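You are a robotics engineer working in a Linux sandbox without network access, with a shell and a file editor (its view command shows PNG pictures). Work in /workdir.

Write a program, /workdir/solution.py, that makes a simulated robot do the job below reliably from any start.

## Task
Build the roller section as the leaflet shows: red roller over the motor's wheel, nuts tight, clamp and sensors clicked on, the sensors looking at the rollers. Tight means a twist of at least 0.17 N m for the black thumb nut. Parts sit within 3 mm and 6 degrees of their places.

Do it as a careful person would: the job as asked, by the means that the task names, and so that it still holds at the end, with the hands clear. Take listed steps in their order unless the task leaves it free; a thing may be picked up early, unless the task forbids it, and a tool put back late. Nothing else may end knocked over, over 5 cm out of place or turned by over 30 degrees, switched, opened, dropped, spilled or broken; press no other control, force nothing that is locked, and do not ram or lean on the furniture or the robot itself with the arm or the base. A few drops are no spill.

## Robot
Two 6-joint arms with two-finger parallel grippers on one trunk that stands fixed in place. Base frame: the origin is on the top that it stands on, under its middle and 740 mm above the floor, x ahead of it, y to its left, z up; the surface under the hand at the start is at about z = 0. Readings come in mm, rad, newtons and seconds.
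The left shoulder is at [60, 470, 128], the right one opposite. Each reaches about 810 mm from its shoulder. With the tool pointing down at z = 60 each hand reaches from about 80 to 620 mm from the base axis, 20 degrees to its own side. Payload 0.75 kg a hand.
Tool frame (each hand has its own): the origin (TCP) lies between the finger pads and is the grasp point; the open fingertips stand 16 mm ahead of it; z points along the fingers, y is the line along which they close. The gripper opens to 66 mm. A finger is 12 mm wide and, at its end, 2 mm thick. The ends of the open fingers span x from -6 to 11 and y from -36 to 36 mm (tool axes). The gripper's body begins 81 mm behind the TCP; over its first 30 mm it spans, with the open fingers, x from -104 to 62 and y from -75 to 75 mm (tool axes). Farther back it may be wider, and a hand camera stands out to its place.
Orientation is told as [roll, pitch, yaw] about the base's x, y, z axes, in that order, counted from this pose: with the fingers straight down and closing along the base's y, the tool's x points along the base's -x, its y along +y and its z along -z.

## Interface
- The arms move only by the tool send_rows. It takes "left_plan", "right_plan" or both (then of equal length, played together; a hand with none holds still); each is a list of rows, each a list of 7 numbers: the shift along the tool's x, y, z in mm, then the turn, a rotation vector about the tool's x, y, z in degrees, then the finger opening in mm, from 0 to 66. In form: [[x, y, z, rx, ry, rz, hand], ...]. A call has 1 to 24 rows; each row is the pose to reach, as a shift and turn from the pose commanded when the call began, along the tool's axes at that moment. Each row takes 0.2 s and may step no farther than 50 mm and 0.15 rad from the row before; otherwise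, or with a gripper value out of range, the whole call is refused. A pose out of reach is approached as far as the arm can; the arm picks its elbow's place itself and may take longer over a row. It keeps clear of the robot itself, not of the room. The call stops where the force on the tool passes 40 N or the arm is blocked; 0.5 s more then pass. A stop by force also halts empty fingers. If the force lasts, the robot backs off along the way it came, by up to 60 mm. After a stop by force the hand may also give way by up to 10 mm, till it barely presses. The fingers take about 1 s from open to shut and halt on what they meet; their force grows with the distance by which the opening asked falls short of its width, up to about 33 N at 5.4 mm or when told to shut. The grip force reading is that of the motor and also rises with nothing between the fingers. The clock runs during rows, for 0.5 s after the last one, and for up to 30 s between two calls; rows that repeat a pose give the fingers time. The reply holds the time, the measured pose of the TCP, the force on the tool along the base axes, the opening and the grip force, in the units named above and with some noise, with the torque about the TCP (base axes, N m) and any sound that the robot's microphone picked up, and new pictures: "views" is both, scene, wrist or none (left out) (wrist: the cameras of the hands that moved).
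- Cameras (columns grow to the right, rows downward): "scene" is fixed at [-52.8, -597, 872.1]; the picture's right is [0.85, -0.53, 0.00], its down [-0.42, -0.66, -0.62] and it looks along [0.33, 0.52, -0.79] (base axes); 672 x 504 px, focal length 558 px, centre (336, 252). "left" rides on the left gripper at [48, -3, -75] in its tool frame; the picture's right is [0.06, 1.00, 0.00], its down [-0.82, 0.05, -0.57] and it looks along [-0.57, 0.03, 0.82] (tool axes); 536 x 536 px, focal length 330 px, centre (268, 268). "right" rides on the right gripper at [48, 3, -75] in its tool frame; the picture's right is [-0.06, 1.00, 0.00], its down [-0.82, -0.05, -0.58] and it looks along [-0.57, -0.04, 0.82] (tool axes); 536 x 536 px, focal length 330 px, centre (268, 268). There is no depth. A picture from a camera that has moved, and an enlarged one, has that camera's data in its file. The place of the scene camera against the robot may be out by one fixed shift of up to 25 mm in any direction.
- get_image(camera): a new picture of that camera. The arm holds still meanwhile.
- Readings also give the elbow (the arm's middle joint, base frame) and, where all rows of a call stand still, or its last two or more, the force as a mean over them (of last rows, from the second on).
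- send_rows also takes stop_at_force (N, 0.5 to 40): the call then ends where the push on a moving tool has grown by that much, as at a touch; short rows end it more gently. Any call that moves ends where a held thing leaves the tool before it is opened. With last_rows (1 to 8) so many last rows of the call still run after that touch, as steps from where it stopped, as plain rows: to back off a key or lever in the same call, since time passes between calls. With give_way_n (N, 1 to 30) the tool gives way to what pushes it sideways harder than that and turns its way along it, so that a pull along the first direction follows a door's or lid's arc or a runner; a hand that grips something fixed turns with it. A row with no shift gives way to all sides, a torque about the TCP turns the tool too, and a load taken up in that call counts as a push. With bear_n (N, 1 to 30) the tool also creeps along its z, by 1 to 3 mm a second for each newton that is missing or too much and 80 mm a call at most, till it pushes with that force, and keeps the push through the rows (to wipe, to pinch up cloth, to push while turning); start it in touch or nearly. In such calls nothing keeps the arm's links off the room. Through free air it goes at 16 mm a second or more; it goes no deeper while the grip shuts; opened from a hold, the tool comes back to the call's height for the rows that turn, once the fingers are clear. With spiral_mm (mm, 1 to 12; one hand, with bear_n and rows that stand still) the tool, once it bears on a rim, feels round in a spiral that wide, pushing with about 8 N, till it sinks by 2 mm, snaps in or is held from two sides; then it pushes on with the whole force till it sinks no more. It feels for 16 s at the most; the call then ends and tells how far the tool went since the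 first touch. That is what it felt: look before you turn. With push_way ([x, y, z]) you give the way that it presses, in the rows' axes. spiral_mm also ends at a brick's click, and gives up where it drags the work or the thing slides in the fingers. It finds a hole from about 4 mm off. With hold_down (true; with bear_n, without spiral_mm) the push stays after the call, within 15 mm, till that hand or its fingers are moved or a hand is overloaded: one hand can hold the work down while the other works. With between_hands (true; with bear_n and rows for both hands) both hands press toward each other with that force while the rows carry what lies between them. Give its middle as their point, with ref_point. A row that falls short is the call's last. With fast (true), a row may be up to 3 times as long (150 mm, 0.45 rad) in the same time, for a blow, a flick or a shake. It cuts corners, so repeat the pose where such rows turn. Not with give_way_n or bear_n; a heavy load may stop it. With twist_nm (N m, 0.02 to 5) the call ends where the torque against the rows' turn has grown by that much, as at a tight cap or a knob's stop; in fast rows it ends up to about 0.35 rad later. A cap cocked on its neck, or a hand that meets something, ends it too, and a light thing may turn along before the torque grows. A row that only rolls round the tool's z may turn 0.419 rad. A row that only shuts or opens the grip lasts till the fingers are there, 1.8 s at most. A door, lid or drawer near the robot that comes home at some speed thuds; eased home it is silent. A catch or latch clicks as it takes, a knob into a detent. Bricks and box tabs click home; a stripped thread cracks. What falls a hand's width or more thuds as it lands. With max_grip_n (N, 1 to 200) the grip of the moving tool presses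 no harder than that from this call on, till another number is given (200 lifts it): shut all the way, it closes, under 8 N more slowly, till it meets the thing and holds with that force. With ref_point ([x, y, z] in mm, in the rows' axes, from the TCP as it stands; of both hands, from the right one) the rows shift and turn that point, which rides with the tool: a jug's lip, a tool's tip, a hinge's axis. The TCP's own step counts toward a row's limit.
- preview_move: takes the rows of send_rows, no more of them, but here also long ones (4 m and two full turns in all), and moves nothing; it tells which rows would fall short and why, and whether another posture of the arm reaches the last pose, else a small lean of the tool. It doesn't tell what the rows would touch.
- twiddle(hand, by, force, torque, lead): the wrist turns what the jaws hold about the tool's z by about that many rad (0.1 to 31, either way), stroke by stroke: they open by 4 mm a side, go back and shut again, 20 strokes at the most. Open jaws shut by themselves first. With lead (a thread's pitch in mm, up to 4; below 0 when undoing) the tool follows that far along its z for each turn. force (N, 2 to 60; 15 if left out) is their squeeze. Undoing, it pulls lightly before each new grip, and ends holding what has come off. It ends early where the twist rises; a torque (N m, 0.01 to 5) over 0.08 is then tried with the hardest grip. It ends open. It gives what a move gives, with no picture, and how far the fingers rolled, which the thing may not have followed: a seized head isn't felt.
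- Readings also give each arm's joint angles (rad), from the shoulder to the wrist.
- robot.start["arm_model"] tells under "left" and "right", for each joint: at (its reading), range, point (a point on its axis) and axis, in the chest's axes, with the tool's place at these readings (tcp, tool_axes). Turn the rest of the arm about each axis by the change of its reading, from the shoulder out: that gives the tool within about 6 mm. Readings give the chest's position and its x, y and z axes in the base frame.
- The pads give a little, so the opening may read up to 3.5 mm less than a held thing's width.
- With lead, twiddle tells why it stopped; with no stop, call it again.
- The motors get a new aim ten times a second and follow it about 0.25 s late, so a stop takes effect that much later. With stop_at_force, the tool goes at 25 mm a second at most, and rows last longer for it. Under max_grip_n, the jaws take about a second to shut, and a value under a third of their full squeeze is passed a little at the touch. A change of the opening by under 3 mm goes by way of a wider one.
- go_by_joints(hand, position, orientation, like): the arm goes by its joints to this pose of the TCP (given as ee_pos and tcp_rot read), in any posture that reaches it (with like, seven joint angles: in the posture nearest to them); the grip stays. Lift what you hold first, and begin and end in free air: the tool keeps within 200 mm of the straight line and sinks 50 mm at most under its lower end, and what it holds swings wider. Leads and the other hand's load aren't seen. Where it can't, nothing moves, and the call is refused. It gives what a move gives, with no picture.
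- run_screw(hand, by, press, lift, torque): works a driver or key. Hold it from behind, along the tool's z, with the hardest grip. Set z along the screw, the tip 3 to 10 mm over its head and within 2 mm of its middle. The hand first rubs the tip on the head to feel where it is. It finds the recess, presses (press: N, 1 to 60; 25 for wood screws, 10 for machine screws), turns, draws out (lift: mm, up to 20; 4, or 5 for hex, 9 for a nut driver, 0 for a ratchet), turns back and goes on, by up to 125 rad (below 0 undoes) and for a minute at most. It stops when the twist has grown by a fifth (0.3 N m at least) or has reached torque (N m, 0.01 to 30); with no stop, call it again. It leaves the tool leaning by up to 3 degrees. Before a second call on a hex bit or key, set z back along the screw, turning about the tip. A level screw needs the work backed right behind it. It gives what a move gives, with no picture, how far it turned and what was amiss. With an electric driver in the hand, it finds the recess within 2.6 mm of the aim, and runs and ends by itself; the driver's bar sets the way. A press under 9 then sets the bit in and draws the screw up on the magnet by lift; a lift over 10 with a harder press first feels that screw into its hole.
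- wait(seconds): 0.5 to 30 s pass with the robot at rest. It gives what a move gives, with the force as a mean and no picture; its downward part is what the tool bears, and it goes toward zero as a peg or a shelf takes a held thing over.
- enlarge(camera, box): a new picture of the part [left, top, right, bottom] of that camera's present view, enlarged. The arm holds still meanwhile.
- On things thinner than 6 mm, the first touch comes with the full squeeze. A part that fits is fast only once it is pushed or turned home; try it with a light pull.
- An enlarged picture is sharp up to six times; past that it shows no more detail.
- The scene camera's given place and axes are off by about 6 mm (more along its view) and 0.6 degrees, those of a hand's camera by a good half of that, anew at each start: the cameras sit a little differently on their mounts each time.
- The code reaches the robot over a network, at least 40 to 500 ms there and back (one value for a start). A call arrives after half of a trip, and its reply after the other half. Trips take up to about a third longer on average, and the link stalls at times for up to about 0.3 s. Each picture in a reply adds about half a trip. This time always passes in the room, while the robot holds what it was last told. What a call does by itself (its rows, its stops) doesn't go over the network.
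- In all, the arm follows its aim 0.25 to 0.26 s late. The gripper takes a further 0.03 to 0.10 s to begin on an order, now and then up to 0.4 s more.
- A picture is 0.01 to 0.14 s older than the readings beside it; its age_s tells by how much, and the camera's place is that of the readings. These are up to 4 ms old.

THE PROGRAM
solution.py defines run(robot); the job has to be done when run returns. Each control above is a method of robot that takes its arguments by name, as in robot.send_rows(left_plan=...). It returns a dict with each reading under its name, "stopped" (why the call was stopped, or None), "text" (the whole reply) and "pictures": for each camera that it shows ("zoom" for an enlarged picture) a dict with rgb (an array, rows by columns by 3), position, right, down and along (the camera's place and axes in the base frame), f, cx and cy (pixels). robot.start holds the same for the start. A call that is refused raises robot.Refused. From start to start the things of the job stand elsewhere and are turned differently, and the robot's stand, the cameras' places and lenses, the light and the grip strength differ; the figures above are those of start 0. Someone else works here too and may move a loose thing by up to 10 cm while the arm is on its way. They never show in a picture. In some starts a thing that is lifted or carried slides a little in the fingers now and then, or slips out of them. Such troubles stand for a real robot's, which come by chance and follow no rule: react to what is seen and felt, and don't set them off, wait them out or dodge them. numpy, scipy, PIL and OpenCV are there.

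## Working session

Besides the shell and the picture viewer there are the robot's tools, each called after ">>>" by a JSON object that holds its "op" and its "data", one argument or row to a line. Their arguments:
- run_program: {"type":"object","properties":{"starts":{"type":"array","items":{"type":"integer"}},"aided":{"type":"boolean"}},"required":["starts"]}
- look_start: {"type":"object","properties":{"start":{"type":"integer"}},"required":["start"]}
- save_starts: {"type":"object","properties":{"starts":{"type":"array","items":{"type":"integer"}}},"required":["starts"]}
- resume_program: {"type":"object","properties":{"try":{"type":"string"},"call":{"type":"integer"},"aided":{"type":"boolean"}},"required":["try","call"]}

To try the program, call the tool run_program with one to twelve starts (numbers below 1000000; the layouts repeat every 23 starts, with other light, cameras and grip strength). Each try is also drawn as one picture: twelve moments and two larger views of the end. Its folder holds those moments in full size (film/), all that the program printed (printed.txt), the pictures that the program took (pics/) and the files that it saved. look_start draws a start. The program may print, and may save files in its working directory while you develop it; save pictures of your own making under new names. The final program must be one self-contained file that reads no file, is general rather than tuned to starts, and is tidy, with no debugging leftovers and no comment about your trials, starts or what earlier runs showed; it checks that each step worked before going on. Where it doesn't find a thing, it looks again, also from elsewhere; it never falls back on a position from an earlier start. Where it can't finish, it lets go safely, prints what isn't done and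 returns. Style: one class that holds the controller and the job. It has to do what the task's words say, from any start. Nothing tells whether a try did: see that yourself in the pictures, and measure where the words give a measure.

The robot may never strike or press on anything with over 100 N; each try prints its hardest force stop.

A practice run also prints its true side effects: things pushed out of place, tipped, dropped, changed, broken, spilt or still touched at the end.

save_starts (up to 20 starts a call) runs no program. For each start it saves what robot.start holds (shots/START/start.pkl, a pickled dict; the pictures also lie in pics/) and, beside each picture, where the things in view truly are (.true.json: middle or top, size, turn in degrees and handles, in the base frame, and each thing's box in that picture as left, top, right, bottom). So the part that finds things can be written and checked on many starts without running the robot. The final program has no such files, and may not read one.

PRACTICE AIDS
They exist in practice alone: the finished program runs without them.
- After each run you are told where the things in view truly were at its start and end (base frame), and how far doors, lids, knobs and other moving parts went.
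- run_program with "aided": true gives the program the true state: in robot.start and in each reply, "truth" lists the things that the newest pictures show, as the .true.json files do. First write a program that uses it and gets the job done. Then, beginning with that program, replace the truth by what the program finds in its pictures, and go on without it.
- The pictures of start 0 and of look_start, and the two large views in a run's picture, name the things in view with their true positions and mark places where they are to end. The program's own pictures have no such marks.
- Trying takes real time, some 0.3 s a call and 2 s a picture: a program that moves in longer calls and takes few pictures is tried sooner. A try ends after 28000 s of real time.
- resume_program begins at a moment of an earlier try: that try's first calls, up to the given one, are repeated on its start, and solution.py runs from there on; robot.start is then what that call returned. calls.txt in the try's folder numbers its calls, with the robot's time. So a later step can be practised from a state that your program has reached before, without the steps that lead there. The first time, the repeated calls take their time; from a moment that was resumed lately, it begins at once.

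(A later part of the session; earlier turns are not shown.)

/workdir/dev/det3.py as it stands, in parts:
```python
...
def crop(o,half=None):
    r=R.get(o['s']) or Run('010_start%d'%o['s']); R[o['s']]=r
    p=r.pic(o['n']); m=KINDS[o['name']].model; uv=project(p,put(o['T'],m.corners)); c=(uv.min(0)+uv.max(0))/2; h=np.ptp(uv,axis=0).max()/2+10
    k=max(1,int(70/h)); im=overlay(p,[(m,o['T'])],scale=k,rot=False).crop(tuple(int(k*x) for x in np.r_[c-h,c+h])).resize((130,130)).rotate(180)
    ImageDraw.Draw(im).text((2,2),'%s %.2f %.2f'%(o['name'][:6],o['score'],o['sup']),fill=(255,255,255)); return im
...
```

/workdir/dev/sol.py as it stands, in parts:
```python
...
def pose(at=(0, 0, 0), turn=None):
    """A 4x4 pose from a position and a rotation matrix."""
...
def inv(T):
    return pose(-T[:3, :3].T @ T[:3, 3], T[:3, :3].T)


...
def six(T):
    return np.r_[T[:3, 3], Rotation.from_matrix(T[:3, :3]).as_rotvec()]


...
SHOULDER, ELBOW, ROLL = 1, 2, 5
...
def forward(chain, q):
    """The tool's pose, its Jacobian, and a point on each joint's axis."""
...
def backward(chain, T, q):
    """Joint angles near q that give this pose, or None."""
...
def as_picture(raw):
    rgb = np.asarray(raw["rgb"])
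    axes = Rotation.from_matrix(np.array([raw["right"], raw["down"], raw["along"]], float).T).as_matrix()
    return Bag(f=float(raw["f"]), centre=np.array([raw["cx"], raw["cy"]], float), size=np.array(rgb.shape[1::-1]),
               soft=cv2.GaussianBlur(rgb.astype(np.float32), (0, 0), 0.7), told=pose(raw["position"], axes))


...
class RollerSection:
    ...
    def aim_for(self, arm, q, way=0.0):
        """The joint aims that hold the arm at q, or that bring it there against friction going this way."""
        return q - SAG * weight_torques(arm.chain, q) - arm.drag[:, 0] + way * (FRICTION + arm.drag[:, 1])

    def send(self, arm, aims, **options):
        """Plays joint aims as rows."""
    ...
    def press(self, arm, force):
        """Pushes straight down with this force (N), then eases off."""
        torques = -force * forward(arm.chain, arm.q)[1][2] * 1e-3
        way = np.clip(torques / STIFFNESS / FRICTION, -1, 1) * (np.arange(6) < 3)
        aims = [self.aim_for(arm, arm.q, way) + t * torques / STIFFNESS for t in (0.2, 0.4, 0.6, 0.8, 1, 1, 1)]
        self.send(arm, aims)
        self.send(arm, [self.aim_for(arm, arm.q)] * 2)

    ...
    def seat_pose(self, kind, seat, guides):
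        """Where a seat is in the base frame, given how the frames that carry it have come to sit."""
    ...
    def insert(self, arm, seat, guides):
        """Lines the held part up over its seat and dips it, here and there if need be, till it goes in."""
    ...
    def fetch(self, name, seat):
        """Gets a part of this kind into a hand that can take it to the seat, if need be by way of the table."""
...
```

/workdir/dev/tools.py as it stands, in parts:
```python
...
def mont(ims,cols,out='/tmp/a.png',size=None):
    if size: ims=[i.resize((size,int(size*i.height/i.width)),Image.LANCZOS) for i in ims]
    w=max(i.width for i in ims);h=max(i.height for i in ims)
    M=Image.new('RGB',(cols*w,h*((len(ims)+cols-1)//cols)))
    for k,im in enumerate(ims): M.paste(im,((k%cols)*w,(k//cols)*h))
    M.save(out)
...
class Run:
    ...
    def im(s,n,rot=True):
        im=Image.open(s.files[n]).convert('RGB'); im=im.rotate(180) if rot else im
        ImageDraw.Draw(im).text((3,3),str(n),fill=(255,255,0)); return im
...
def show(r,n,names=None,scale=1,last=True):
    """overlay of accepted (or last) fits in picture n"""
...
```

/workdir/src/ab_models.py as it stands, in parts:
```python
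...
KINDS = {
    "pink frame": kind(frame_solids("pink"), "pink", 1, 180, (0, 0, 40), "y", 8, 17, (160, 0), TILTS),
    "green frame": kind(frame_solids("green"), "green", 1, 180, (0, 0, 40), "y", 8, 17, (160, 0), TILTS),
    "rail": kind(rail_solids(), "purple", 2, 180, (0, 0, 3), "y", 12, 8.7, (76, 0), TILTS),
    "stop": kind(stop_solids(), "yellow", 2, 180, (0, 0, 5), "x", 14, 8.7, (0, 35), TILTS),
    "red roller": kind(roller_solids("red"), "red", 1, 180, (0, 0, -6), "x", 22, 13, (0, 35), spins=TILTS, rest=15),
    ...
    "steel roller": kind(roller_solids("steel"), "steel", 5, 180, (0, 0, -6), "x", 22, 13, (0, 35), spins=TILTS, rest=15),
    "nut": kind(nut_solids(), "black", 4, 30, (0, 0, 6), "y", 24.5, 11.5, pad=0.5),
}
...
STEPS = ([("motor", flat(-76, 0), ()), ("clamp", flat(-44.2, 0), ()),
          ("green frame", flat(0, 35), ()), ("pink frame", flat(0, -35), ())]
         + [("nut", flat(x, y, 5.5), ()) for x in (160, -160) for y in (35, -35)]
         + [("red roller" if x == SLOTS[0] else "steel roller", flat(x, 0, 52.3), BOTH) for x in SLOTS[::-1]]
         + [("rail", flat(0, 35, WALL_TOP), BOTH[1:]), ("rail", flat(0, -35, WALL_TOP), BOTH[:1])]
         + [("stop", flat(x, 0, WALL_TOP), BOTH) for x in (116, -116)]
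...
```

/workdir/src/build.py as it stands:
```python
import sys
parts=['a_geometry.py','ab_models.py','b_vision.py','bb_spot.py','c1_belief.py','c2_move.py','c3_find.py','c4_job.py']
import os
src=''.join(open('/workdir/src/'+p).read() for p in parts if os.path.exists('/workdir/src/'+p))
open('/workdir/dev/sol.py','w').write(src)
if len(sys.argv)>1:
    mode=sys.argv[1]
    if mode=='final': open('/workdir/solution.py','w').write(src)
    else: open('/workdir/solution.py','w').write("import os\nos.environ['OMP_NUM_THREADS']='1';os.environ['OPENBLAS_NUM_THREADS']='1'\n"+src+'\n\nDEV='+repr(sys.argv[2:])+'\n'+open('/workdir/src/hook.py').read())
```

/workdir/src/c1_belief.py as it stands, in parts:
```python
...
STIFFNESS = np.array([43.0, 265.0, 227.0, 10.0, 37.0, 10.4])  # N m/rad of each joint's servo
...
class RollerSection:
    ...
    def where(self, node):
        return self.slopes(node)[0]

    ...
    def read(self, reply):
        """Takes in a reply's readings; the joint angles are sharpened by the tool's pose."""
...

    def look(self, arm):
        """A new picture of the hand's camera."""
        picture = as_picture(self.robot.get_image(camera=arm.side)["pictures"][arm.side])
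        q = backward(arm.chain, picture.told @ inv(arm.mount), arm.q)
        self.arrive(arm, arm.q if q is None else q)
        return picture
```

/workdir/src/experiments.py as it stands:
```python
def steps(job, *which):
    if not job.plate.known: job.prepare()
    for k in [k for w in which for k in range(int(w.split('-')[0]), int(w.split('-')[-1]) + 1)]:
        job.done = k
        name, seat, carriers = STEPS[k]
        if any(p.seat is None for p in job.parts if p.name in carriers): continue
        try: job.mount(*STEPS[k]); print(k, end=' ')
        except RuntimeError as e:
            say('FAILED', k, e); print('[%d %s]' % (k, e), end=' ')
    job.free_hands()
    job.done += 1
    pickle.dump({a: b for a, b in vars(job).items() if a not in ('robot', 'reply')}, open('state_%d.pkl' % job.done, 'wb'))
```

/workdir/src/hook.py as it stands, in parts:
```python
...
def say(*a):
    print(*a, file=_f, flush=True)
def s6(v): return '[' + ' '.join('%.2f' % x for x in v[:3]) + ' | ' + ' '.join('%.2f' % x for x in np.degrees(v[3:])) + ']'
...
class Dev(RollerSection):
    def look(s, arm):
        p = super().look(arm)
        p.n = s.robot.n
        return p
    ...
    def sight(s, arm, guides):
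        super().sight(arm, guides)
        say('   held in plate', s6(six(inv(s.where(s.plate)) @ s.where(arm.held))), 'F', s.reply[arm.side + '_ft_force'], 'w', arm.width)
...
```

```bash
cd /workdir/runs/014_start2; grep -v "^   pic\|fetch\|free_hands\|servo" dev.txt | cut -c1-260 | awk '/^==== step 3/,0' | grep -v "^steel\|^nut \|^stop \|^rail " | head -190
```

```text
==== step 3 pink frame call 445
#445 t=748 cpu=91 pick left pink frame cost 0.80 [485.58 208.27 54.74 | -0.08 0.11 -91.87]
   #456 fingers 0 -> 7.5 31.9
#457 t=769 cpu=93 insert left  
   held in plate [1.30 -42.12 40.47 | -0.36 -0.02 -0.07] F [-2.9, 5.1, -3.6] w 7.5
   held in plate [-0.99 -40.52 19.32 | 0.04 0.11 -0.04] F [-2.7, 5.7, -3.4] w 7.5
   held in plate [-0.36 -36.26 19.14 | 1.06 -0.05 0.02] F [3.3, -5.8, -0.4] w 7.5
#480 t=805 cpu=95 dip left 6.173983030646973
   held in plate [-0.92 -36.89 14.43 | 0.83 0.74 0.23] F [0.6, -4.0, -0.4] w 7.5
#482 t=806 cpu=96 dip left -7.132404638475329
   held in plate [0.32 -36.40 20.83 | 1.18 0.03 0.22] F [0.4, -0.3, -2.7] w 7.5
   held in plate [0.16 -37.20 20.81 | -0.67 -0.05 0.03] F [-2.9, 7.2, -5.6] w 7.5
#512 t=849 cpu=98 dip left 6.45214362046552
   held in plate [-0.70 -36.79 15.96 | -0.71 0.31 0.22] F [1.7, -4.0, -0.4] w 7.5
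#514 t=851 cpu=98 dip left -4.402419225645023
   held in plate [-0.22 -36.57 21.16 | -0.48 -0.23 0.25] F [2.1, -4.3, -1.6] w 7.5
#521 t=861 cpu=99 dip left 6.20142906863763
   held in plate [-1.12 -36.75 16.49 | -0.56 0.07 0.19] F [0.8, -2.1, 0.4] w 7.5
#523 t=863 cpu=99 dip left -3.2174092758801613
   held in plate [-0.01 -36.70 20.48 | -0.35 -0.41 0.28] F [5.2, -8.4, -1.0] w 7.5
#528 t=870 cpu=100 dip left 6.166755933170116
   held in plate [0.36 -36.69 17.06 | -0.41 -0.18 0.07] F [2.2, -4.2, 0.6] w 7.5
#530 t=872 cpu=100 dip left -2.937668170174831
   held in plate [1.27 -36.49 22.69 | -0.17 -0.77 0.11] F [4.1, -6.2, 0.8] w 7.5
#541 t=887 cpu=101 dip left 5.781255387586079
   held in plate [-0.96 -36.07 14.62 | -0.18 0.23 -0.04] F [-1.1, 2.0, -4.1] w 7.5
#544 t=892 cpu=101 press left 6
   held in plate [-0.88 -36.09 0.27 | 0.03 -0.18 -0.04] F [-2.0, 3.9, -5.6] w 7.5
#547 t=895 cpu=102 release left plate
   #548 fingers 18.0 -> 17.5 0.1
#549 t=899 cpu=102 inspect left pink frame
==== step 4 nut call 551
#551 t=900 cpu=103 pick right nut cost 1.08 [207.57 -263.79 21.72 | -0.01 -0.02 43.80]
   #560 fingers 0 -> 23.2 32.1
#561 t=919 cpu=105 insert right  
   held in plate [160.62 34.97 42.86 | 0.69 1.66 -0.18] F [-3.2, -4.4, -1.7] w 23.2
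   held in plate [158.41 36.39 23.46 | 0.41 0.83 -0.38] F [0.6, -1.0, -0.2] w 23.2
#569 t=933 cpu=107 dip right 6.358704084526419
   held in plate [160.52 35.49 16.07 | -0.13 -0.02 -0.02] F [-1.6, -0.8, 0.0] w 23.2
#571 t=934 cpu=107 tighten right
   #572 twiddle: the grip shut on nothing fingers rolled: 3.316 / strokes: 2 / stopped: the grip shut on nothing
#574 t=960 cpu=107 inspect right nut
  !! inspect: the nut isn't seen in its place
FAILED 4 the nut isn't seen in its place
==== step 8 steel roller call 576
#576 t=961 cpu=109 pick left steel roller cost 1.12 [241.84 472.02 23.20 | -0.01 -0.05 12.40]
   #586 fingers 0 -> 20.3 32.4
#587 t=980 cpu=111 insert left  
   held in plate [96.25 -3.20 99.43 | 0.45 -0.74 -1.83] F [-1.0, 1.5, 2.5] w 20.3
   held in plate [95.71 -3.24 68.56 | 0.13 -0.10 -1.73] F [3.8, -8.2, 2.3] w 20.3
   held in plate [95.18 -0.56 67.27 | 0.91 0.07 -1.75] F [-3.4, 7.6, -2.2] w 20.3
#599 t=1002 cpu=114 dip left 6.187642802163722
   held in plate [94.79 -0.78 61.02 | 0.71 0.50 -1.74] F [4.8, -10.5, 3.1] w 20.3
#602 t=1007 cpu=115 press left 6
   held in plate [94.34 -2.10 51.88 | -0.04 0.30 -1.62] F [6.6, -15.3, 4.6] w 20.3
#605 t=1010 cpu=116 release left plate
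   #606 fingers 32.0 -> 31.6 0.1
#607 t=1015 cpu=116 inspect left steel roller
==== step 13 red roller call 609
#609 t=1017 cpu=117 pick left red roller cost 0.57 [352.61 445.43 21.39 | -0.01 -0.14 12.78]
   #619 fingers 0 -> 20.3 32.0
#620 t=1034 cpu=119 insert left  
   held in plate [-96.85 -2.35 89.81 | -0.61 0.27 -1.30] F [-4.2, 5.6, -3.9] w 20.3
   held in plate [-94.31 0.35 69.03 | 0.13 -0.04 -1.04] F [4.4, -4.7, 0.4] w 20.3
#627 t=1048 cpu=121 dip left 5.482274977419905
   held in plate [-95.50 -0.63 63.39 | -0.62 0.93 -1.34] F [-3.2, 4.5, -2.7] w 20.3
#630 t=1053 cpu=122 press left 6
   held in plate [-95.55 -1.07 51.66 | -0.12 0.17 -0.95] F [0.0, 2.3, -2.5] w 20.3
#633 t=1056 cpu=123 release left plate
   #634 fingers 32.0 -> 31.6 0.1
#635 t=1060 cpu=123 inspect left red roller
==== step 14 rail call 637
#637 t=1062 cpu=125 pick left rail cost 0.99 [295.14 266.72 17.43 | -0.06 0.06 -2.37]
   #644 fingers 0 -> 10.6 31.8
#645 t=1074 cpu=126 insert left  
   held in plate [0.74 32.03 97.45 | 0.25 -0.36 -0.07] F [2.5, -3.6, 1.3] w 10.6
   held in plate [0.13 31.92 72.75 | -0.10 0.00 -0.31] F [-5.0, 6.0, -3.1] w 10.6
   held in plate [0.26 33.05 71.21 | 0.15 -0.01 0.01] F [6.6, -8.7, 1.9] w 10.6
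#661 t=1100 cpu=128 dip left 5.96301312602721
   held in plate [0.02 33.20 67.53 | -0.17 0.56 0.03] F [-1.7, 2.2, -0.9] w 10.6
#663 t=1101 cpu=129 dip left -4.720018492823991
   held in plate [0.03 32.83 69.12 | -0.21 0.33 0.20] F [8.1, -11.5, 0.6] w 10.6
#669 t=1110 cpu=130 dip left 6.3043995832820094
   held in plate [-0.73 32.38 67.89 | -0.31 0.48 0.13] F [-4.0, 5.8, -3.6] w 10.6
#671 t=1112 cpu=130 dip left -4.248879871121758
   held in plate [-0.46 32.20 71.78 | -0.13 -0.01 0.25] F [7.3, -11.7, 0.9] w 10.6
   held in plate [-0.56 32.96 72.37 | -0.06 0.19 -0.05] F [3.1, -5.2, 1.0] w 10.6
#681 t=1125 cpu=131 dip left 6.134798998592604
   held in plate [-0.94 32.60 67.44 | -0.39 0.65 0.10] F [-4.0, 6.4, -2.9] w 10.6
#683 t=1127 cpu=132 dip left -4.929400522327905
   held in plate [-0.55 32.45 72.72 | -0.13 0.15 0.19] F [8.7, -12.8, 1.8] w 10.6
   held in plate [1.51 32.91 71.45 | -0.25 0.20 0.21] F [0.3, 0.5, -2.8] w 10.6
#703 t=1156 cpu=134 dip left 7.066112880893147
   held in plate [0.67 33.40 69.35 | -0.47 0.70 0.04] F [-6.5, 11.7, -4.2] w 10.6
#705 t=1157 cpu=134 dip left -3.0766528026256115
   held in plate [1.76 33.37 73.01 | -0.20 0.09 0.12] F [6.2, -10.9, 2.9] w 10.6
#715 t=1172 cpu=135 dip left 6.1597537159866
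   held in plate [0.08 33.05 67.02 | -0.55 1.06 0.10] F [-4.4, 5.8, -4.3] w 10.6
#717 t=1174 cpu=136 dip left -5.891241714461076
   held in plate [0.58 32.98 73.94 | -0.20 0.40 0.15] F [0.8, -1.3, -2.8] w 10.6
#725 t=1185 cpu=137 dip left 6.617615310668757
   held in plate [1.14 32.31 69.68 | -0.48 -0.35 -0.00] F [0.3, -1.5, 1.3] w 10.6
#727 t=1187 cpu=137 dip left -2.279830062732744
  !! insert: the rail doesn't go onto its seat
#728 t=1190 cpu=137 set_down left 
#732 t=1199 cpu=138 release left 
   #733 fingers 22.0 -> 21.7 0.1
#734 t=1202 cpu=139 pick left rail cost 1.02 [296.52 265.27 19.00 | 0.00 0.00 -2.28]
   #741 fingers 0 -> 10.8 32.6
#742 t=1214 cpu=141 insert left  
   held in plate [0.32 32.67 96.96 | 0.26 -0.28 -0.01] F [-6.7, 10.2, -4.2] w 10.8
   held in plate [0.72 32.76 73.58 | 0.06 -0.10 -0.03] F [-3.4, 5.5, -2.2] w 10.8
#752 t=1231 cpu=143 dip left 6.1957689861621965
   held in plate [0.40 33.66 65.35 | -0.39 0.32 0.11] F [-5.3, 9.9, -4.6] w 10.8
#755 t=1235 cpu=143 press left 6
   held in plate [1.26 33.94 60.02 | -0.12 -0.36 0.30] F [-1.3, 2.1, -2.3] w 10.8
#758 t=1238 cpu=144 release left plate
   #759 fingers 22.0 -> 21.9 0.2
#760 t=1242 cpu=144 inspect left rail
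==== step 15 rail call 762
#762 t=1244 cpu=145 pick right rail cost 1.57 [306.42 -183.39 17.53 | 0.18 -0.25 -0.78]
   #771 fingers 0 -> 11.0 31.6
#772 t=1263 cpu=148 insert right  
   held in plate [-0.38 -36.17 99.91 | 0.33 0.28 0.17] F [-1.3, -1.8, -1.1] w 11.0
   held in plate [-0.61 -34.52 75.50 | 0.02 0.27 -0.14] F [-3.1, -6.2, -1.7] w 11.0
#780 t=1278 cpu=149 dip right 5.825840467065564
   held in plate [-0.48 -35.52 68.89 | -0.31 0.13 -0.05] F [3.5, 11.4, 3.7] w 11.0
#782 t=1279 cpu=150 dip right -2.7829510594852884
   held in plate [0.14 -35.70 69.98 | -0.32 0.23 -0.05] F [-1.1, -3.7, -3.1] w 11.0
#791 t=1293 cpu=150 dip right 7.208590673727546
   held in plate [-1.03 -35.50 69.89 | -0.32 0.69 -0.05] F [5.6, 14.2, 5.4] w 11.0
#793 t=1294 cpu=151 dip right -2.528076318101169
   held in plate [0.12 -35.24 70.58 | -0.26 0.70 -0.10] F [-2.6, -4.8, -4.2] w 11.0
#803 t=1309 cpu=152 dip right 7.479324999280681
   held in plate [0.79 -35.86 65.05 | -0.98 -0.57 -0.02] F [-1.4, -3.4, -3.3] w 11.0
#806 t=1314 cpu=153 press right 6
   held in plate [-0.37 -35.77 60.61 | 0.20 0.29 -0.26] F [6.1, 16.3, 2.1] w 11.0
#809 t=1317 cpu=153 release right plate
   #810 fingers 22.0 -> 21.9 0.1
#811 t=1321 cpu=153 inspect right rail
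==== step 16 stop call 813
#813 t=1323 cpu=155 pick right stop cost 2.10 [414.39 -422.38 21.05 | -0.12 0.01 2.05]
   #823 fingers 0 -> 12.7 31.8
#824 t=1340 cpu=156 insert right  
   held in plate [116.14 -1.21 95.85 | -0.36 0.10 -1.44] F [-1.8, -1.8, -2.4] w 12.7
   held in plate [114.80 0.67 73.79 | 0.02 0.53 -1.64] F [6.4, 10.3, 1.9] w 12.7
#831 t=1353 cpu=158 dip right 6.109445350840804
   held in plate [115.97 -0.65 67.15 | -0.57 -0.15 -1.25] F [2.6, 4.4, 0.2] w 12.7
#834 t=1357 cpu=159 press right 6
   held in plate [115.60 -0.36 60.81 | -0.08 0.43 -1.51] F [4.7, 8.0, 1.9] w 12.7
#837 t=1360 cpu=159 release right plate
   #838 fingers 24.0 -> 23.8 0.1
#839 t=1365 cpu=160 inspect right stop
==== step 17 stop call 841
#841 t=1366 cpu=161 pick left stop cost 2.08 [512.71 430.23 20.11 | -0.03 0.14 20.53]
   #850 fingers 0 -> 12.8 32.3
#851 t=1384 cpu=162 insert left  
   held in plate [-117.72 -1.55 93.36 | -0.44 0.16 -1.42] F [0.8, 0.1, -1.2] w 12.8
   held in plate [-114.79 -0.34 71.85 | 0.10 -0.05 -1.42] F [5.2, -4.3, 0.8] w 12.8
#859 t=1401 cpu=165 dip left 6.335072920943862
   held in plate [-116.61 -1.80 66.45 | -0.52 1.01 -1.26] F [-1.6, 3.4, -1.0] w 12.7
#862 t=1405 cpu=166 press left 6
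   held in plate [-115.70 -0.91 61.02 | -0.14 -0.19 -1.28] F [-0.7, -0.2, -0.7] w 12.7
#865 t=1408 cpu=167 release left plate
   #866 fingers 24.0 -> 23.9 0.1
#867 t=1413 cpu=167 inspect left stop
==== step 18 sensor call 869
#869 t=1414 cpu=168 pick right sensor cost 0.80 [259.42 -323.49 26.01 | 0.43 -0.21 34.80]
   #877 fingers 0 -> 25.5 31.6
#878 t=1428 cpu=169 insert right  
   held in plate [77.00 64.98 98.39 | 0.34 0.39 0.24] F [-11.5, -15.9, -4.6] w 25.5
   held in plate [75.07 63.44 70.83 | -0.10 -0.12 0.05] F [-1.6, -1.0, -1.5] w 25.5
#884 t=1440 cpu=171 dip right 6.1180613063144165
   held in plate [74.18 65.48 67.29 | -0.09 -0.24 0.05] F [7.0, 10.0, 3.0] w 25.5
#886 t=1441 cpu=171 dip right -3.2380709701493604
   held in plate [74.01 65.76 68.87 | -0.06 -0.00 0.05] F [0.8, 1.5, -0.9] w 25.5
   held in plate [76.05 64.71 70.64 | -0.02 0.13 -0.05] F [2.9, 5.8, 0.3] w 25.5
#900 t=1461 cpu=172 dip right 6.426332359646793
   held in plate [75.87 64.20 68.47 | -0.33 0.11 -0.19] F [-6.1, -10.5, -4.3] w 25.5
#902 t=1463 cpu=173 dip right -2.0408078831634686
   held in plate [75.24 64.67 69.98 | -0.17 0.39 -0.19] F [3.2, 4.1, -0.3] w 25.5
#906 t=1468 cpu=174 dip right 5.681161767717057
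   held in plate [76.30 63.79 66.13 | -0.62 -0.01 0.08] F [2.9, 5.8, 0.6] w 25.5
#909 t=1473 cpu=174 press right 20
   #910 send_rows: None heard: snap
   held in plate [76.09 64.17 57.47 | -0.55 0.43 0.23] F [6.6, 11.1, 4.1] w 25.4
#912 t=1476 cpu=175 release right plate
   #913 fingers 36.0 -> 35.9 0.0
#914 t=1480 cpu=175 inspect right sensor
==== step 19 sensor call 916
```

```bash
cd /workdir/runs; for s in 0 4; do awk '/^==== step 4/,/^FAILED 4/' 014_start$s/dev.txt | grep -v "fetch\|free_hands\|wide" | cut -c1-230 | tail -22; done; cd ../dev; cat > t24.py <<'E'
from tools import *
for s in (0,2,4):
    r=Run('014_start%d'%s)
    for i,c in enumerate(r.log['calls']):
        if c[1]=='twiddle':
            for d in (r.log['calls'][i-2],c):
                print(s,d[0],d[1],{k:v for k,v in d[3].items() if k.startswith('right') and 'elbow' not in k or k in('t','stopped')})
print(c[3].keys())
E
python t24.py
```

```text
   pic [563] r plate sup 0.93 n 468 move [-0.15 -0.07 0.06 | -0.00 -0.01 0.03] sd [0.07 0.07 0.13 | 0.08 0.04 0.03] sw 0.0 
   pic [563] r nut sup 0.91 n 30 move [-0.21 0.03 -0.34 | 0.04 0.20 -0.13] sd [0.22 0.09 0.35 | 0.42 0.35 0.83] sw -2.1 
   held in plate [161.28 33.31 20.82 | -0.06 0.07 -0.06] F [-2.3, -3.2, -1.1] w 23.3
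   #564 servo 1 calls from [1.65 1.31 -3.82 | -0.07 -0.06 0.06] to [-0.21 -0.49 -4.00 | -0.44 0.52 -0.02]
   pic [565] r plate sup 0.94 n 461 move [0.04 0.10 0.06 | -0.01 -0.01 -0.01] sd [0.06 0.06 0.11 | 0.06 0.03 0.03] sw 0.4 
   pic [565] r nut sup 0.91 n 30 move [-0.16 0.03 -0.26 | 0.08 0.16 -0.13] sd [0.20 0.08 0.32 | 0.36 0.31 0.72] sw -1.9 
   held in plate [160.09 35.24 20.66 | 0.52 0.51 -0.12] F [-2.3, -3.8, -1.5] w 23.3
   #568 servo 3 calls from [-0.03 0.30 -3.66 | -0.51 0.51 0.12] to [-0.09 -0.18 -2.24 | -0.40 0.45 0.04]
#568 t=948 cpu=106 dip right 5.740959277057321
   pic [570] r plate sup 0.93 n 428 move [-0.17 -0.27 0.03 | 0.00 -0.01 0.03] sd [0.07 0.07 0.13 | 0.07 0.05 0.04] sw -0.0 
   pic [570] r nut sup 0.91 n 30 move [-0.11 0.02 -0.18 | 0.05 0.11 -0.05] sd [0.19 0.07 0.30 | 0.32 0.27 0.65] sw -1.7 
   held in plate [159.99 34.99 15.55 | 0.22 0.22 -0.05] F [-1.0, -1.3, -0.5] w 23.3
#570 t=950 cpu=107 tighten right
   #571 twiddle: None fingers rolled: 3.421 / strokes: 4
   #572 twiddle: None fingers rolled: 0.052 / strokes: 3
   #573 twiddle: None fingers rolled: 4.067 / strokes: 3
   #574 twiddle: the arm has no room for the strokes fingers rolled: 0.052 / strokes: 3 / stopped: the arm has no room for the strokes
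#576 t=1191 cpu=107 inspect right nut
   pic [578] r plate sup 0.03 n 246 move [1.11 0.10 0.26 | 0.00 -0.08 -0.02] sd [0.38 0.61 0.73 | 0.17 0.17 0.19] sw 0.4 
   pic [578] r nut sup 0.01 n 39 move [-0.08 0.09 0.18 | -0.00 -0.01 -3.18] sd [0.58 0.41 1.21 | 0.53 0.53 7.70] sw 0.1 
  !! inspect: the nut isn't seen in its place
FAILED 4 the nut isn't seen in its place
   #680 fingers 0 -> 23.5 25.0
   pic [681] r nut sup 0.86 n 30 move [-0.48 0.04 -0.66 | -0.12 -0.67 0.30] sd [0.21 0.09 0.35 | 0.34 0.31 1.25] sw -0.5 
   picked True
#681 t=1270 cpu=107 insert right  
   pic [684] r plate sup 0.90 n 327 move [-0.14 -1.02 1.67 | -0.03 0.18 0.05] sd [0.07 0.09 0.14 | 0.09 0.05 0.04] sw 0.3 
   pic [684] r nut sup 0.91 n 29 move [-0.01 -0.05 -0.03 | 0.31 1.99 0.44] sd [0.24 0.12 0.39 | 0.54 0.47 0.92] sw -0.8 
   held in plate [159.66 36.50 41.68 | 0.41 1.65 0.60] F [-4.2, -5.2, -2.6] w 23.5
   pic [686] r plate sup 0.89 n 306 move [-0.04 0.03 0.31 | 0.03 0.03 -0.01] sd [0.06 0.08 0.11 | 0.07 0.04 0.04] sw -0.1 
   pic [686] r nut sup 0.89 n 29 move [-0.12 0.04 -0.09 | 0.12 0.38 -0.02] sd [0.21 0.09 0.35 | 0.43 0.37 0.75] sw -0.9 
   held in plate [160.42 34.07 21.79 | 0.31 0.44 -0.07] F [-1.5, -2.3, -1.9] w 23.5
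   #690 servo 4 calls from [1.07 0.59 -4.80 | -0.44 0.32 0.07] to [-0.18 -0.61 -2.75 | -0.39 0.21 -0.10]
#690 t=1289 cpu=108 dip right 6.243284686605808
   pic [692] r plate sup 0.88 n 281 move [-0.06 -0.03 -0.08 | 0.04 -0.03 0.00] sd [0.06 0.08 0.12 | 0.07 0.05 0.04] sw -0.2 
   pic [692] r nut sup 0.88 n 29 move [-0.06 0.01 -0.06 | 0.03 0.16 0.03] sd [0.19 0.08 0.32 | 0.37 0.32 0.65] sw -0.8 
   held in plate [159.84 35.08 17.13 | 0.12 0.16 0.05] F [-0.6, -1.8, 0.2] w 23.5
#692 t=1290 cpu=109 tighten right
   #693 twiddle: the grip shut on nothing fingers rolled: 3.543 / strokes: 3 / stopped: the grip shut on nothing
#695 t=1332 cpu=109 inspect right nut
   pic [697] r plate sup 0.91 n 150 move [-0.05 1.05 0.21 | 0.14 0.11 0.12] sd [0.10 0.13 0.43 | 0.11 0.12 0.07] sw -0.8 
   pic [697] r nut sup 0.14 n 31 move [0.02 -0.02 0.98 | 0.00 0.03 -5.37] sd [0.21 0.26 1.20 | 0.50 0.49 4.77] sw 0.1 
  !! inspect: the nut isn't seen in its place
FAILED 4 the nut isn't seen in its place
0 569 send_rows {'stopped': None, 't': 950.1, 'right_ee_pos': [340.9, -122.2, 58.7], 'right_tcp_rot': [0.031, 0.012, 1.541], 'right_ft_force': [-1.0, -1.3, -0.5], 'right_wrist_torque': [0.11, -0.21, 0.03], 'right_width': 23.3, 'right_finger_force': 32.6, 'right_joint angles': [0.883, 0.422, 0.0, 1.555, 0.017, 1.194, -0.665], "right joints allow a turn about the tool's z of": [3.665, -2.269]}
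0 571 twiddle {'stopped': None, 't': 1011.6, 'right_ee_pos': [341.7, -121.6, 41.8], 'right_tcp_rot': [-0.03, -0.037, -2.184], 'right_ft_force': [2.4, 4.1, 2.9], 'right_mean force': [3.52, 4.22, 2.93], 'right_wrist_torque': [-0.26, 0.14, 0.07], 'right_width': 66.1, 'right_finger_force': 0.0, 'right_joint angles': [0.88, 0.456, 0.0, 1.564, 0.03, 1.161, 3.051]}
0 570 get_image {'stopped': None}
0 572 twiddle {'stopped': None, 't': 1080.2, 'right_ee_pos': [341.9, -123.9, 36.8], 'right_tcp_rot': [-0.045, -0.061, -2.211], 'right_ft_force': [-1.8, -1.9, -0.2], 'right_mean force': [-1.07, -0.69, -0.16], 'right_wrist_torque': [0.19, -0.27, 0.04], 'right_width': 65.6, 'right_finger_force': 0.0, 'right_joint angles': [0.869, 0.473, 0.0, 1.553, 0.045, 1.178, 3.061]}
0 571 twiddle {'stopped': None, 't': 1011.6, 'right_ee_pos': [341.7, -121.6, 41.8], 'right_tcp_rot': [-0.03, -0.037, -2.184], 'right_ft_force': [2.4, 4.1, 2.9], 'right_mean force': [3.52, 4.22, 2.93], 'right_wrist_torque': [-0.26, 0.14, 0.07], 'right_width': 66.1, 'right_finger_force': 0.0, 'right_joint angles': [0.88, 0.456, 0.0, 1.564, 0.03, 1.161, 3.051]}
0 573 twiddle {'stopped': None, 't': 1155.6, 'right_ee_pos': [340.3, -120.9, 36.9], 'right_tcp_rot': [-0.075, -0.047, -1.836], 'right_ft_force': [1.6, 2.9, 1.3], 'right_mean force': [2.59, 4.12, 2.12], 'right_wrist_torque': [-0.18, 0.3, -0.07], 'right_width': 66.0, 'right_finger_force': 0.1, 'right_joint angles': [0.873, 0.483, 0.0, 1.538, 0.052, 1.196, 2.688]}
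0 572 twiddle {'stopped': None, 't': 1080.2, 'right_ee_pos': [341.9, -123.9, 36.8], 'right_tcp_rot': [-0.045, -0.061, -2.211], 'right_ft_force': [-1.8, -1.9, -0.2], 'right_mean force': [-1.07, -0.69, -0.16], 'right_wrist_torque': [0.19, -0.27, 0.04], 'right_width': 65.6, 'right_finger_force': 0.0, 'right_joint angles': [0.869, 0.473, 0.0, 1.553, 0.045, 1.178, 3.061]}
0 574 twiddle {'stopped': 'the arm has no room for the strokes', 't': 1188.0, 'right_ee_pos': [340.5, -121.9, 36.9], 'right_tcp_rot': [-0.068, -0.066, -2.046], 'right_ft_force': [1.6, 3.7, 2.7], 'right_wrist_torque': [-0.18, 0.29, 0.0], 'right_width': 21.8, 'right_finger_force': 16.5, 'right_joint angles': [0.869, 0.483, 0.0, 1.536, 0.056, 1.201, 2.894]}
2 570 send_rows {'stopped': None, 't': 934.2, 'right_ee_pos': [338.2, -111.3, 52.9], 'right_tcp_rot': [-0.052, 0.0, 1.553], 'right_ft_force': [-1.6, -0.8, 0.0], 'right_wrist_torque': [0.17, -0.03, -0.01], 'right_width': 23.2, 'right_finger_force': 31.8, 'right_joint angles': [0.93, 0.415, 0.0, 1.59, -0.049, 1.107, -0.602], "right joints allow a turn about the tool's z of": [3.665, -2.443]}
2 572 twiddle {'stopped': 'the grip shut on nothing', 't': 956.5, 'right_ee_pos': [340.9, -111.0, 52.6], 'right_tcp_rot': [0.039, -0.047, -0.499], 'right_ft_force': [-0.4, 0.3, 2.2], 'right_mean force': [0.13, -0.33, 1.89], 'right_wrist_torque': [-0.15, 0.09, -0.02], 'right_width': 0.1, 'right_finger_force': 0.1, 'right_joint angles': [0.923, 0.414, 0.0, 1.593, -0.045, 1.089, 1.442]}
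4 691 send_rows {'stopped': None, 't': 1290.5, 'right_ee_pos': [335.5, -110.1, 57.8], 'right_tcp_rot': [-0.009, -0.037, 1.55], 'right_ft_force': [-0.6, -1.8, 0.2], 'right_wrist_torque': [-0.07, 0.14, 0.01], 'right_width': 23.5, 'right_finger_force': 25.3, 'right_joint angles': [0.911, 0.403, 0.0, 1.59, 0.016, 1.114, -0.644], "right joints allow a turn about the tool's z of": [3.665, -2.269]}
4 693 twiddle {'stopped': 'the grip shut on nothing', 't': 1328.8, 'right_ee_pos': [340.3, -121.0, 58.7], 'right_tcp_rot': [0.036, 0.012, -0.583], 'right_ft_force': [-2.8, -4.3, 0.2], 'right_mean force': [-3.08, -4.05, -0.11], 'right_wrist_torque': [0.17, -0.21, 0.01], 'right_width': 0.0, 'right_finger_force': 4.8, 'right_joint angles': [0.888, 0.386, 0.0, 1.616, 0.017, 1.105, 1.463]}
dict_keys(['stopped', 'text', 'taken'])
```

```bash
cd /workdir/dev; cat > v.py <<'E'
"""v.py RUN cols scale n n ... [box=l,t,r,b] [raw] [names=a,b]"""
from tools import *
r=Run(sys.argv[1]); cols=int(sys.argv[2]); sc=float(sys.argv[3])
opt=dict(a.split('=') for a in sys.argv[4:] if '=' in a); ims=[]
for a in sys.argv[4:]:
    if '=' in a: continue
    raw=a.endswith('r'); n=int(a.rstrip('r')); n=min(r.files,key=lambda k:abs(k-n))
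    if raw: im=Image.open(r.files[n]).convert('RGB').rotate(180).resize((int(536*sc),)*2,Image.BICUBIC)
    else: im=show(r,n,opt['names'].split(',') if 'names' in opt else None,max(1,int(sc))).resize((int(536*sc),)*2,Image.BICUBIC)
    if 'box' in opt: im=im.crop([int(float(x)*sc) for x in opt['box'].split(',')])
    if 'gain' in opt: im=im.point(lambda v:int(255*(v/255)**float(opt['gain'])))
    ImageDraw.Draw(im).text((3,13),str(n),fill=(255,255,0)); ims.append(im)
mont(ims,cols)
E
python v.py 014_start2 3 1 555r 558r 561r 565r 571r 576r gain=0.7
```

```text
(no output)
```

View /tmp/a.png

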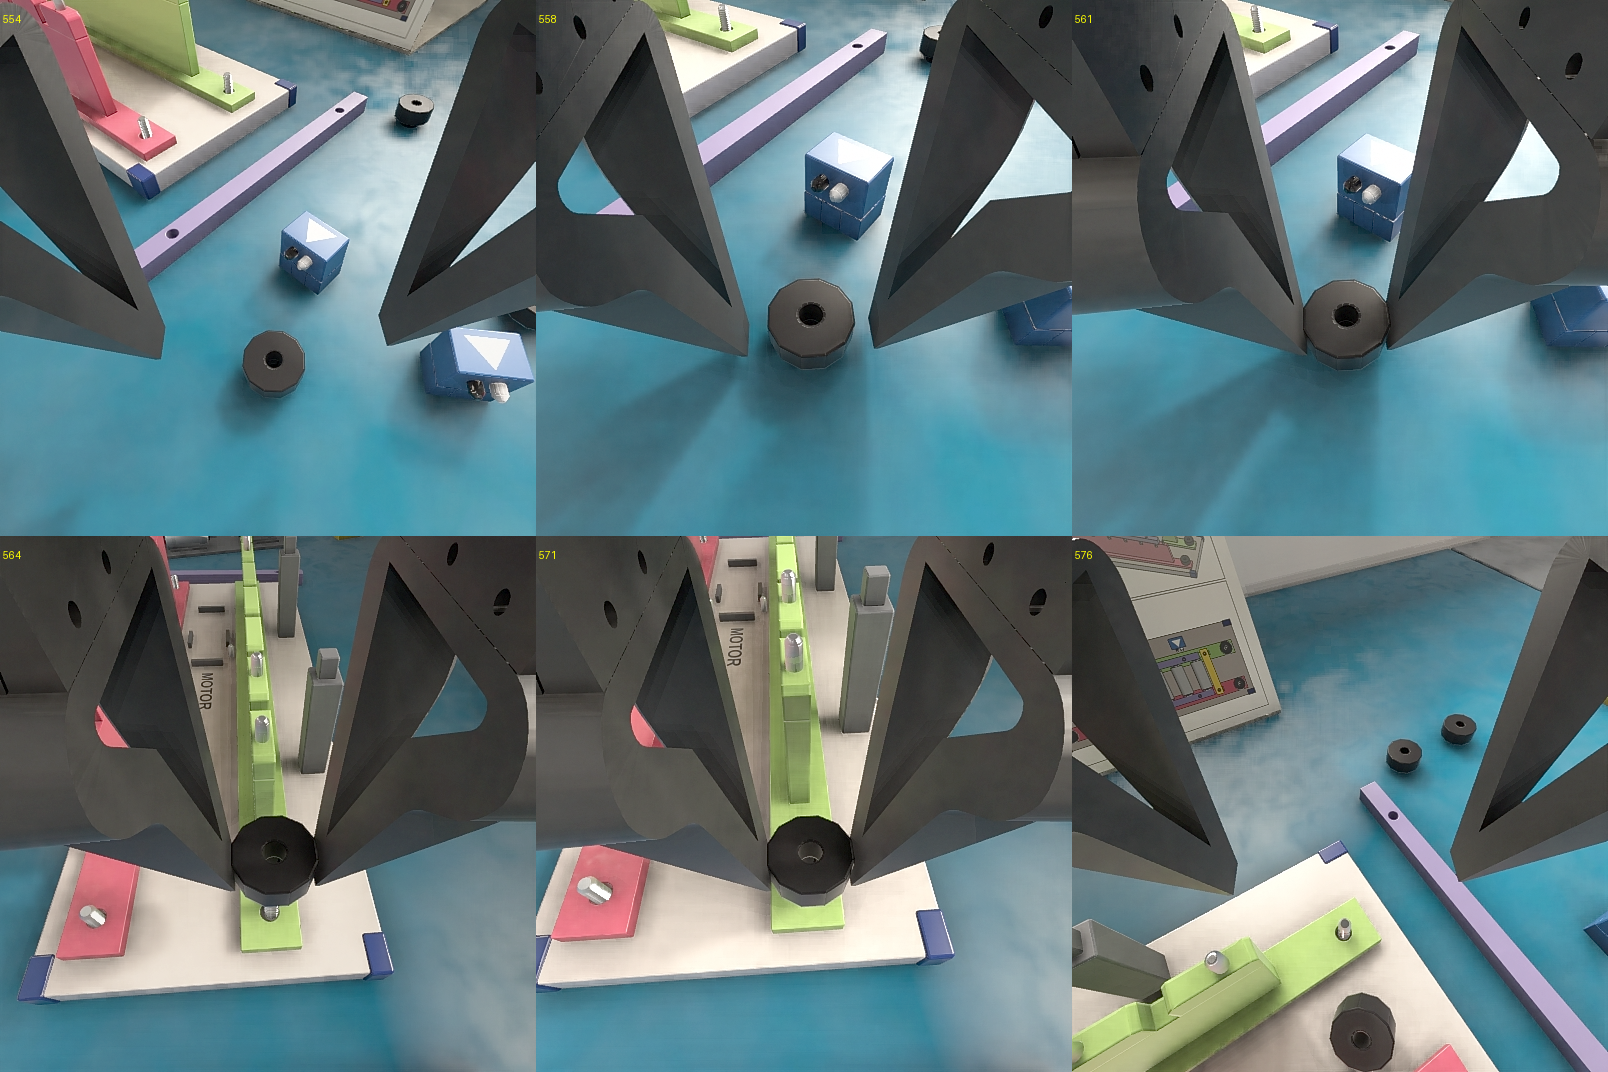

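```bash
cd /workdir/src; python - <<'E'
def sub(path, old, new, count=1):
    s=open(path).read()
    assert old in s, (path, old[:60])
    open(path,'w').write(s.replace(old,new,count))
s=open('c1_belief.py').read()
a=s.index('    def look(')
s=s[:a]+'''    def look(self, arm):
        """A new picture of the hand's camera, with fresh readings."""
        self.read(self.robot.send_rows(**{arm.side + "_plan": [[0, 0, 0, 0, 0, 0, arm.opening]]}, views="wrist"))
        return as_picture(self.reply["pictures"][arm.side])
'''
open('c1_belief.py','w').write(s)
sub('ab_models.py','(0, 0, 6), "y", 24.5, 11.5','(0, 0, 8), "y", 24.5, 11.5')
E
cat >> experiments.py <<'E'
def nutprobe(job):
    name, seat, _ = STEPS[4]
    arm = job.fetch(name, job.seat_pose(KINDS[name], seat, []))
    part = arm.held
    job.insert(arm, seat, [])
    def rep(tag):
        r = job.reply
        say(tag, 'nut', s6(six(inv(job.where(job.plate)) @ job.where(part))), 'q7 %.3f' % arm.q[ROLL], 'aim7 %.3f' % backward(arm.chain, arm.aim, arm.q)[ROLL], 'F', r[arm.side + '_ft_force'], 'M', r[arm.side + '_wrist_torque'], 'w', arm.width)
    rep('start')
    job.press(arm, 4); rep('pressed'); job.sight(arm, [])
    for d in ((6, 0), (-6, 0), (0, 6), (0, -6)):
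        c = job.aim_for(arm, arm.q); T = forward(arm.chain, c)[0]
        job.send(arm, [backward(arm.chain, pose((*d, 0)) @ T, c)] * 2); rep('side %s' % (d,))
        job.send(arm, [c] * 2); rep('back')
    job.sight(arm, [])
    down = -4 * forward(arm.chain, arm.q)[1][2] * 1e-3 / STIFFNESS
    c = job.aim_for(arm, arm.q, np.eye(6)[SHOULDER]) + down
    job.send(arm, [c] * 2); rep('bearing')
    for k in range(1, 9):
        job.send(arm, [c + np.eye(6)[ROLL] * 0.4 * k]); rep('turn')
    job.sight(arm, [])
    job.press(arm, -3); rep('pulled'); job.sight(arm, [])
E
sed -i 's/if name not in (.get_image., .enlarge.) and/if/' hook.py; python build.py dev nutprobe /workdir/runs/014_start2/state_4.pkl; grep -n "^55[0-2]" ../runs/014_start2/calls.txt | cut -c1-100; head -3 ../runs/014_start2/calls.txt | cut -c1-150
```

```text
550:550 900.5 s send_rows
551:551 900.7 s get_image
552:552 906.5 s send_rows
1 1.0 s go_by_joints
2 1.9 s go_by_joints
3 5.8 s send_rows
```

>>> {"op": "resume_program", "data": {
  "try": "014_start2",
  "call": 550
}}

```text
start 2: the program ran to its end; ended at 968 s after 46 calls; force stops 0; side effects: rs nut3 is still touched; picture: runs/015_start2/film.png
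truly, at the start (base frame, mm): gear motor middle [128.0, -186.0, 20.0], turned -103.0 degrees; pink side frame middle [489.0, 214.0, 35.0], turned -91.0 degrees; green side frame middle [481.0, -171.0, 35.0], turned -94.0 degrees; red drive roller middle [350.0, 447.0, 15.0], turned -77.0 degrees; steel roller middle [242.0, 473.0, 15.0], turned -77.0 degrees; steel roller middle [253.0, 424.0, 15.0], turned -77.0 degrees; steel roller middle [264.0, 375.0, 15.0], turned -77.0 degrees; steel roller middle [339.0, 496.0, 15.0], turned -77.0 degrees; steel roller middle [362.0, 398.0, 15.0], turned -77.0 degrees; guide rail middle [298.0, 267.0, 6.0], turned -2.0 degrees; guide rail middle [309.0, -184.0, 6.0], turned 0.0 degrees; end stop middle [420.0, -426.0, 9.0], turned -88.0 degrees; black thumb nut middle [424.0, -223.0, 8.0], turned 67.0 degrees; black thumb nut middle [315.0, -338.0, 8.0], turned 68.0 degrees; black thumb nut middle [216.0, -267.0, 8.0], turned 113.0 degrees; end sensor middle [265.0, -246.0, 14.0], turned -93.0 degrees
truly, at the end (base frame, mm): gear motor middle [153.0, 0.0, 20.0], turned -89.0 degrees; pink side frame middle [269.0, 41.0, 51.0], turned -90.0 degrees; green side frame middle [339.0, 41.0, 51.0], turned -90.0 degrees; red drive roller middle [350.0, 447.0, 15.0], turned -77.0 degrees; steel roller middle [242.0, 473.0, 15.0], turned -77.0 degrees; steel roller middle [253.0, 424.0, 15.0], turned -77.0 degrees; steel roller middle [264.0, 375.0, 15.0], turned -77.0 degrees; steel roller middle [339.0, 496.0, 15.0], turned -77.0 degrees; steel roller middle [362.0, 398.0, 15.0], turned -77.0 degrees; guide rail middle [298.0, 267.0, 6.0], turned -2.0 degrees; end stop middle [512.0, 433.0, 9.0], turned -69.0 degrees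; guide rail middle [309.0, -184.0, 6.0], turned 0.0 degrees; end stop middle [420.0, -426.0, 9.0], turned -88.0 degrees; motor clamp middle [308.0, -410.0, 18.0], turned -106.0 degrees; black thumb nut middle [424.0, -223.0, 8.0], turned 67.0 degrees; black thumb nut middle [424.0, -277.0, 8.0], turned 65.0 degrees
```

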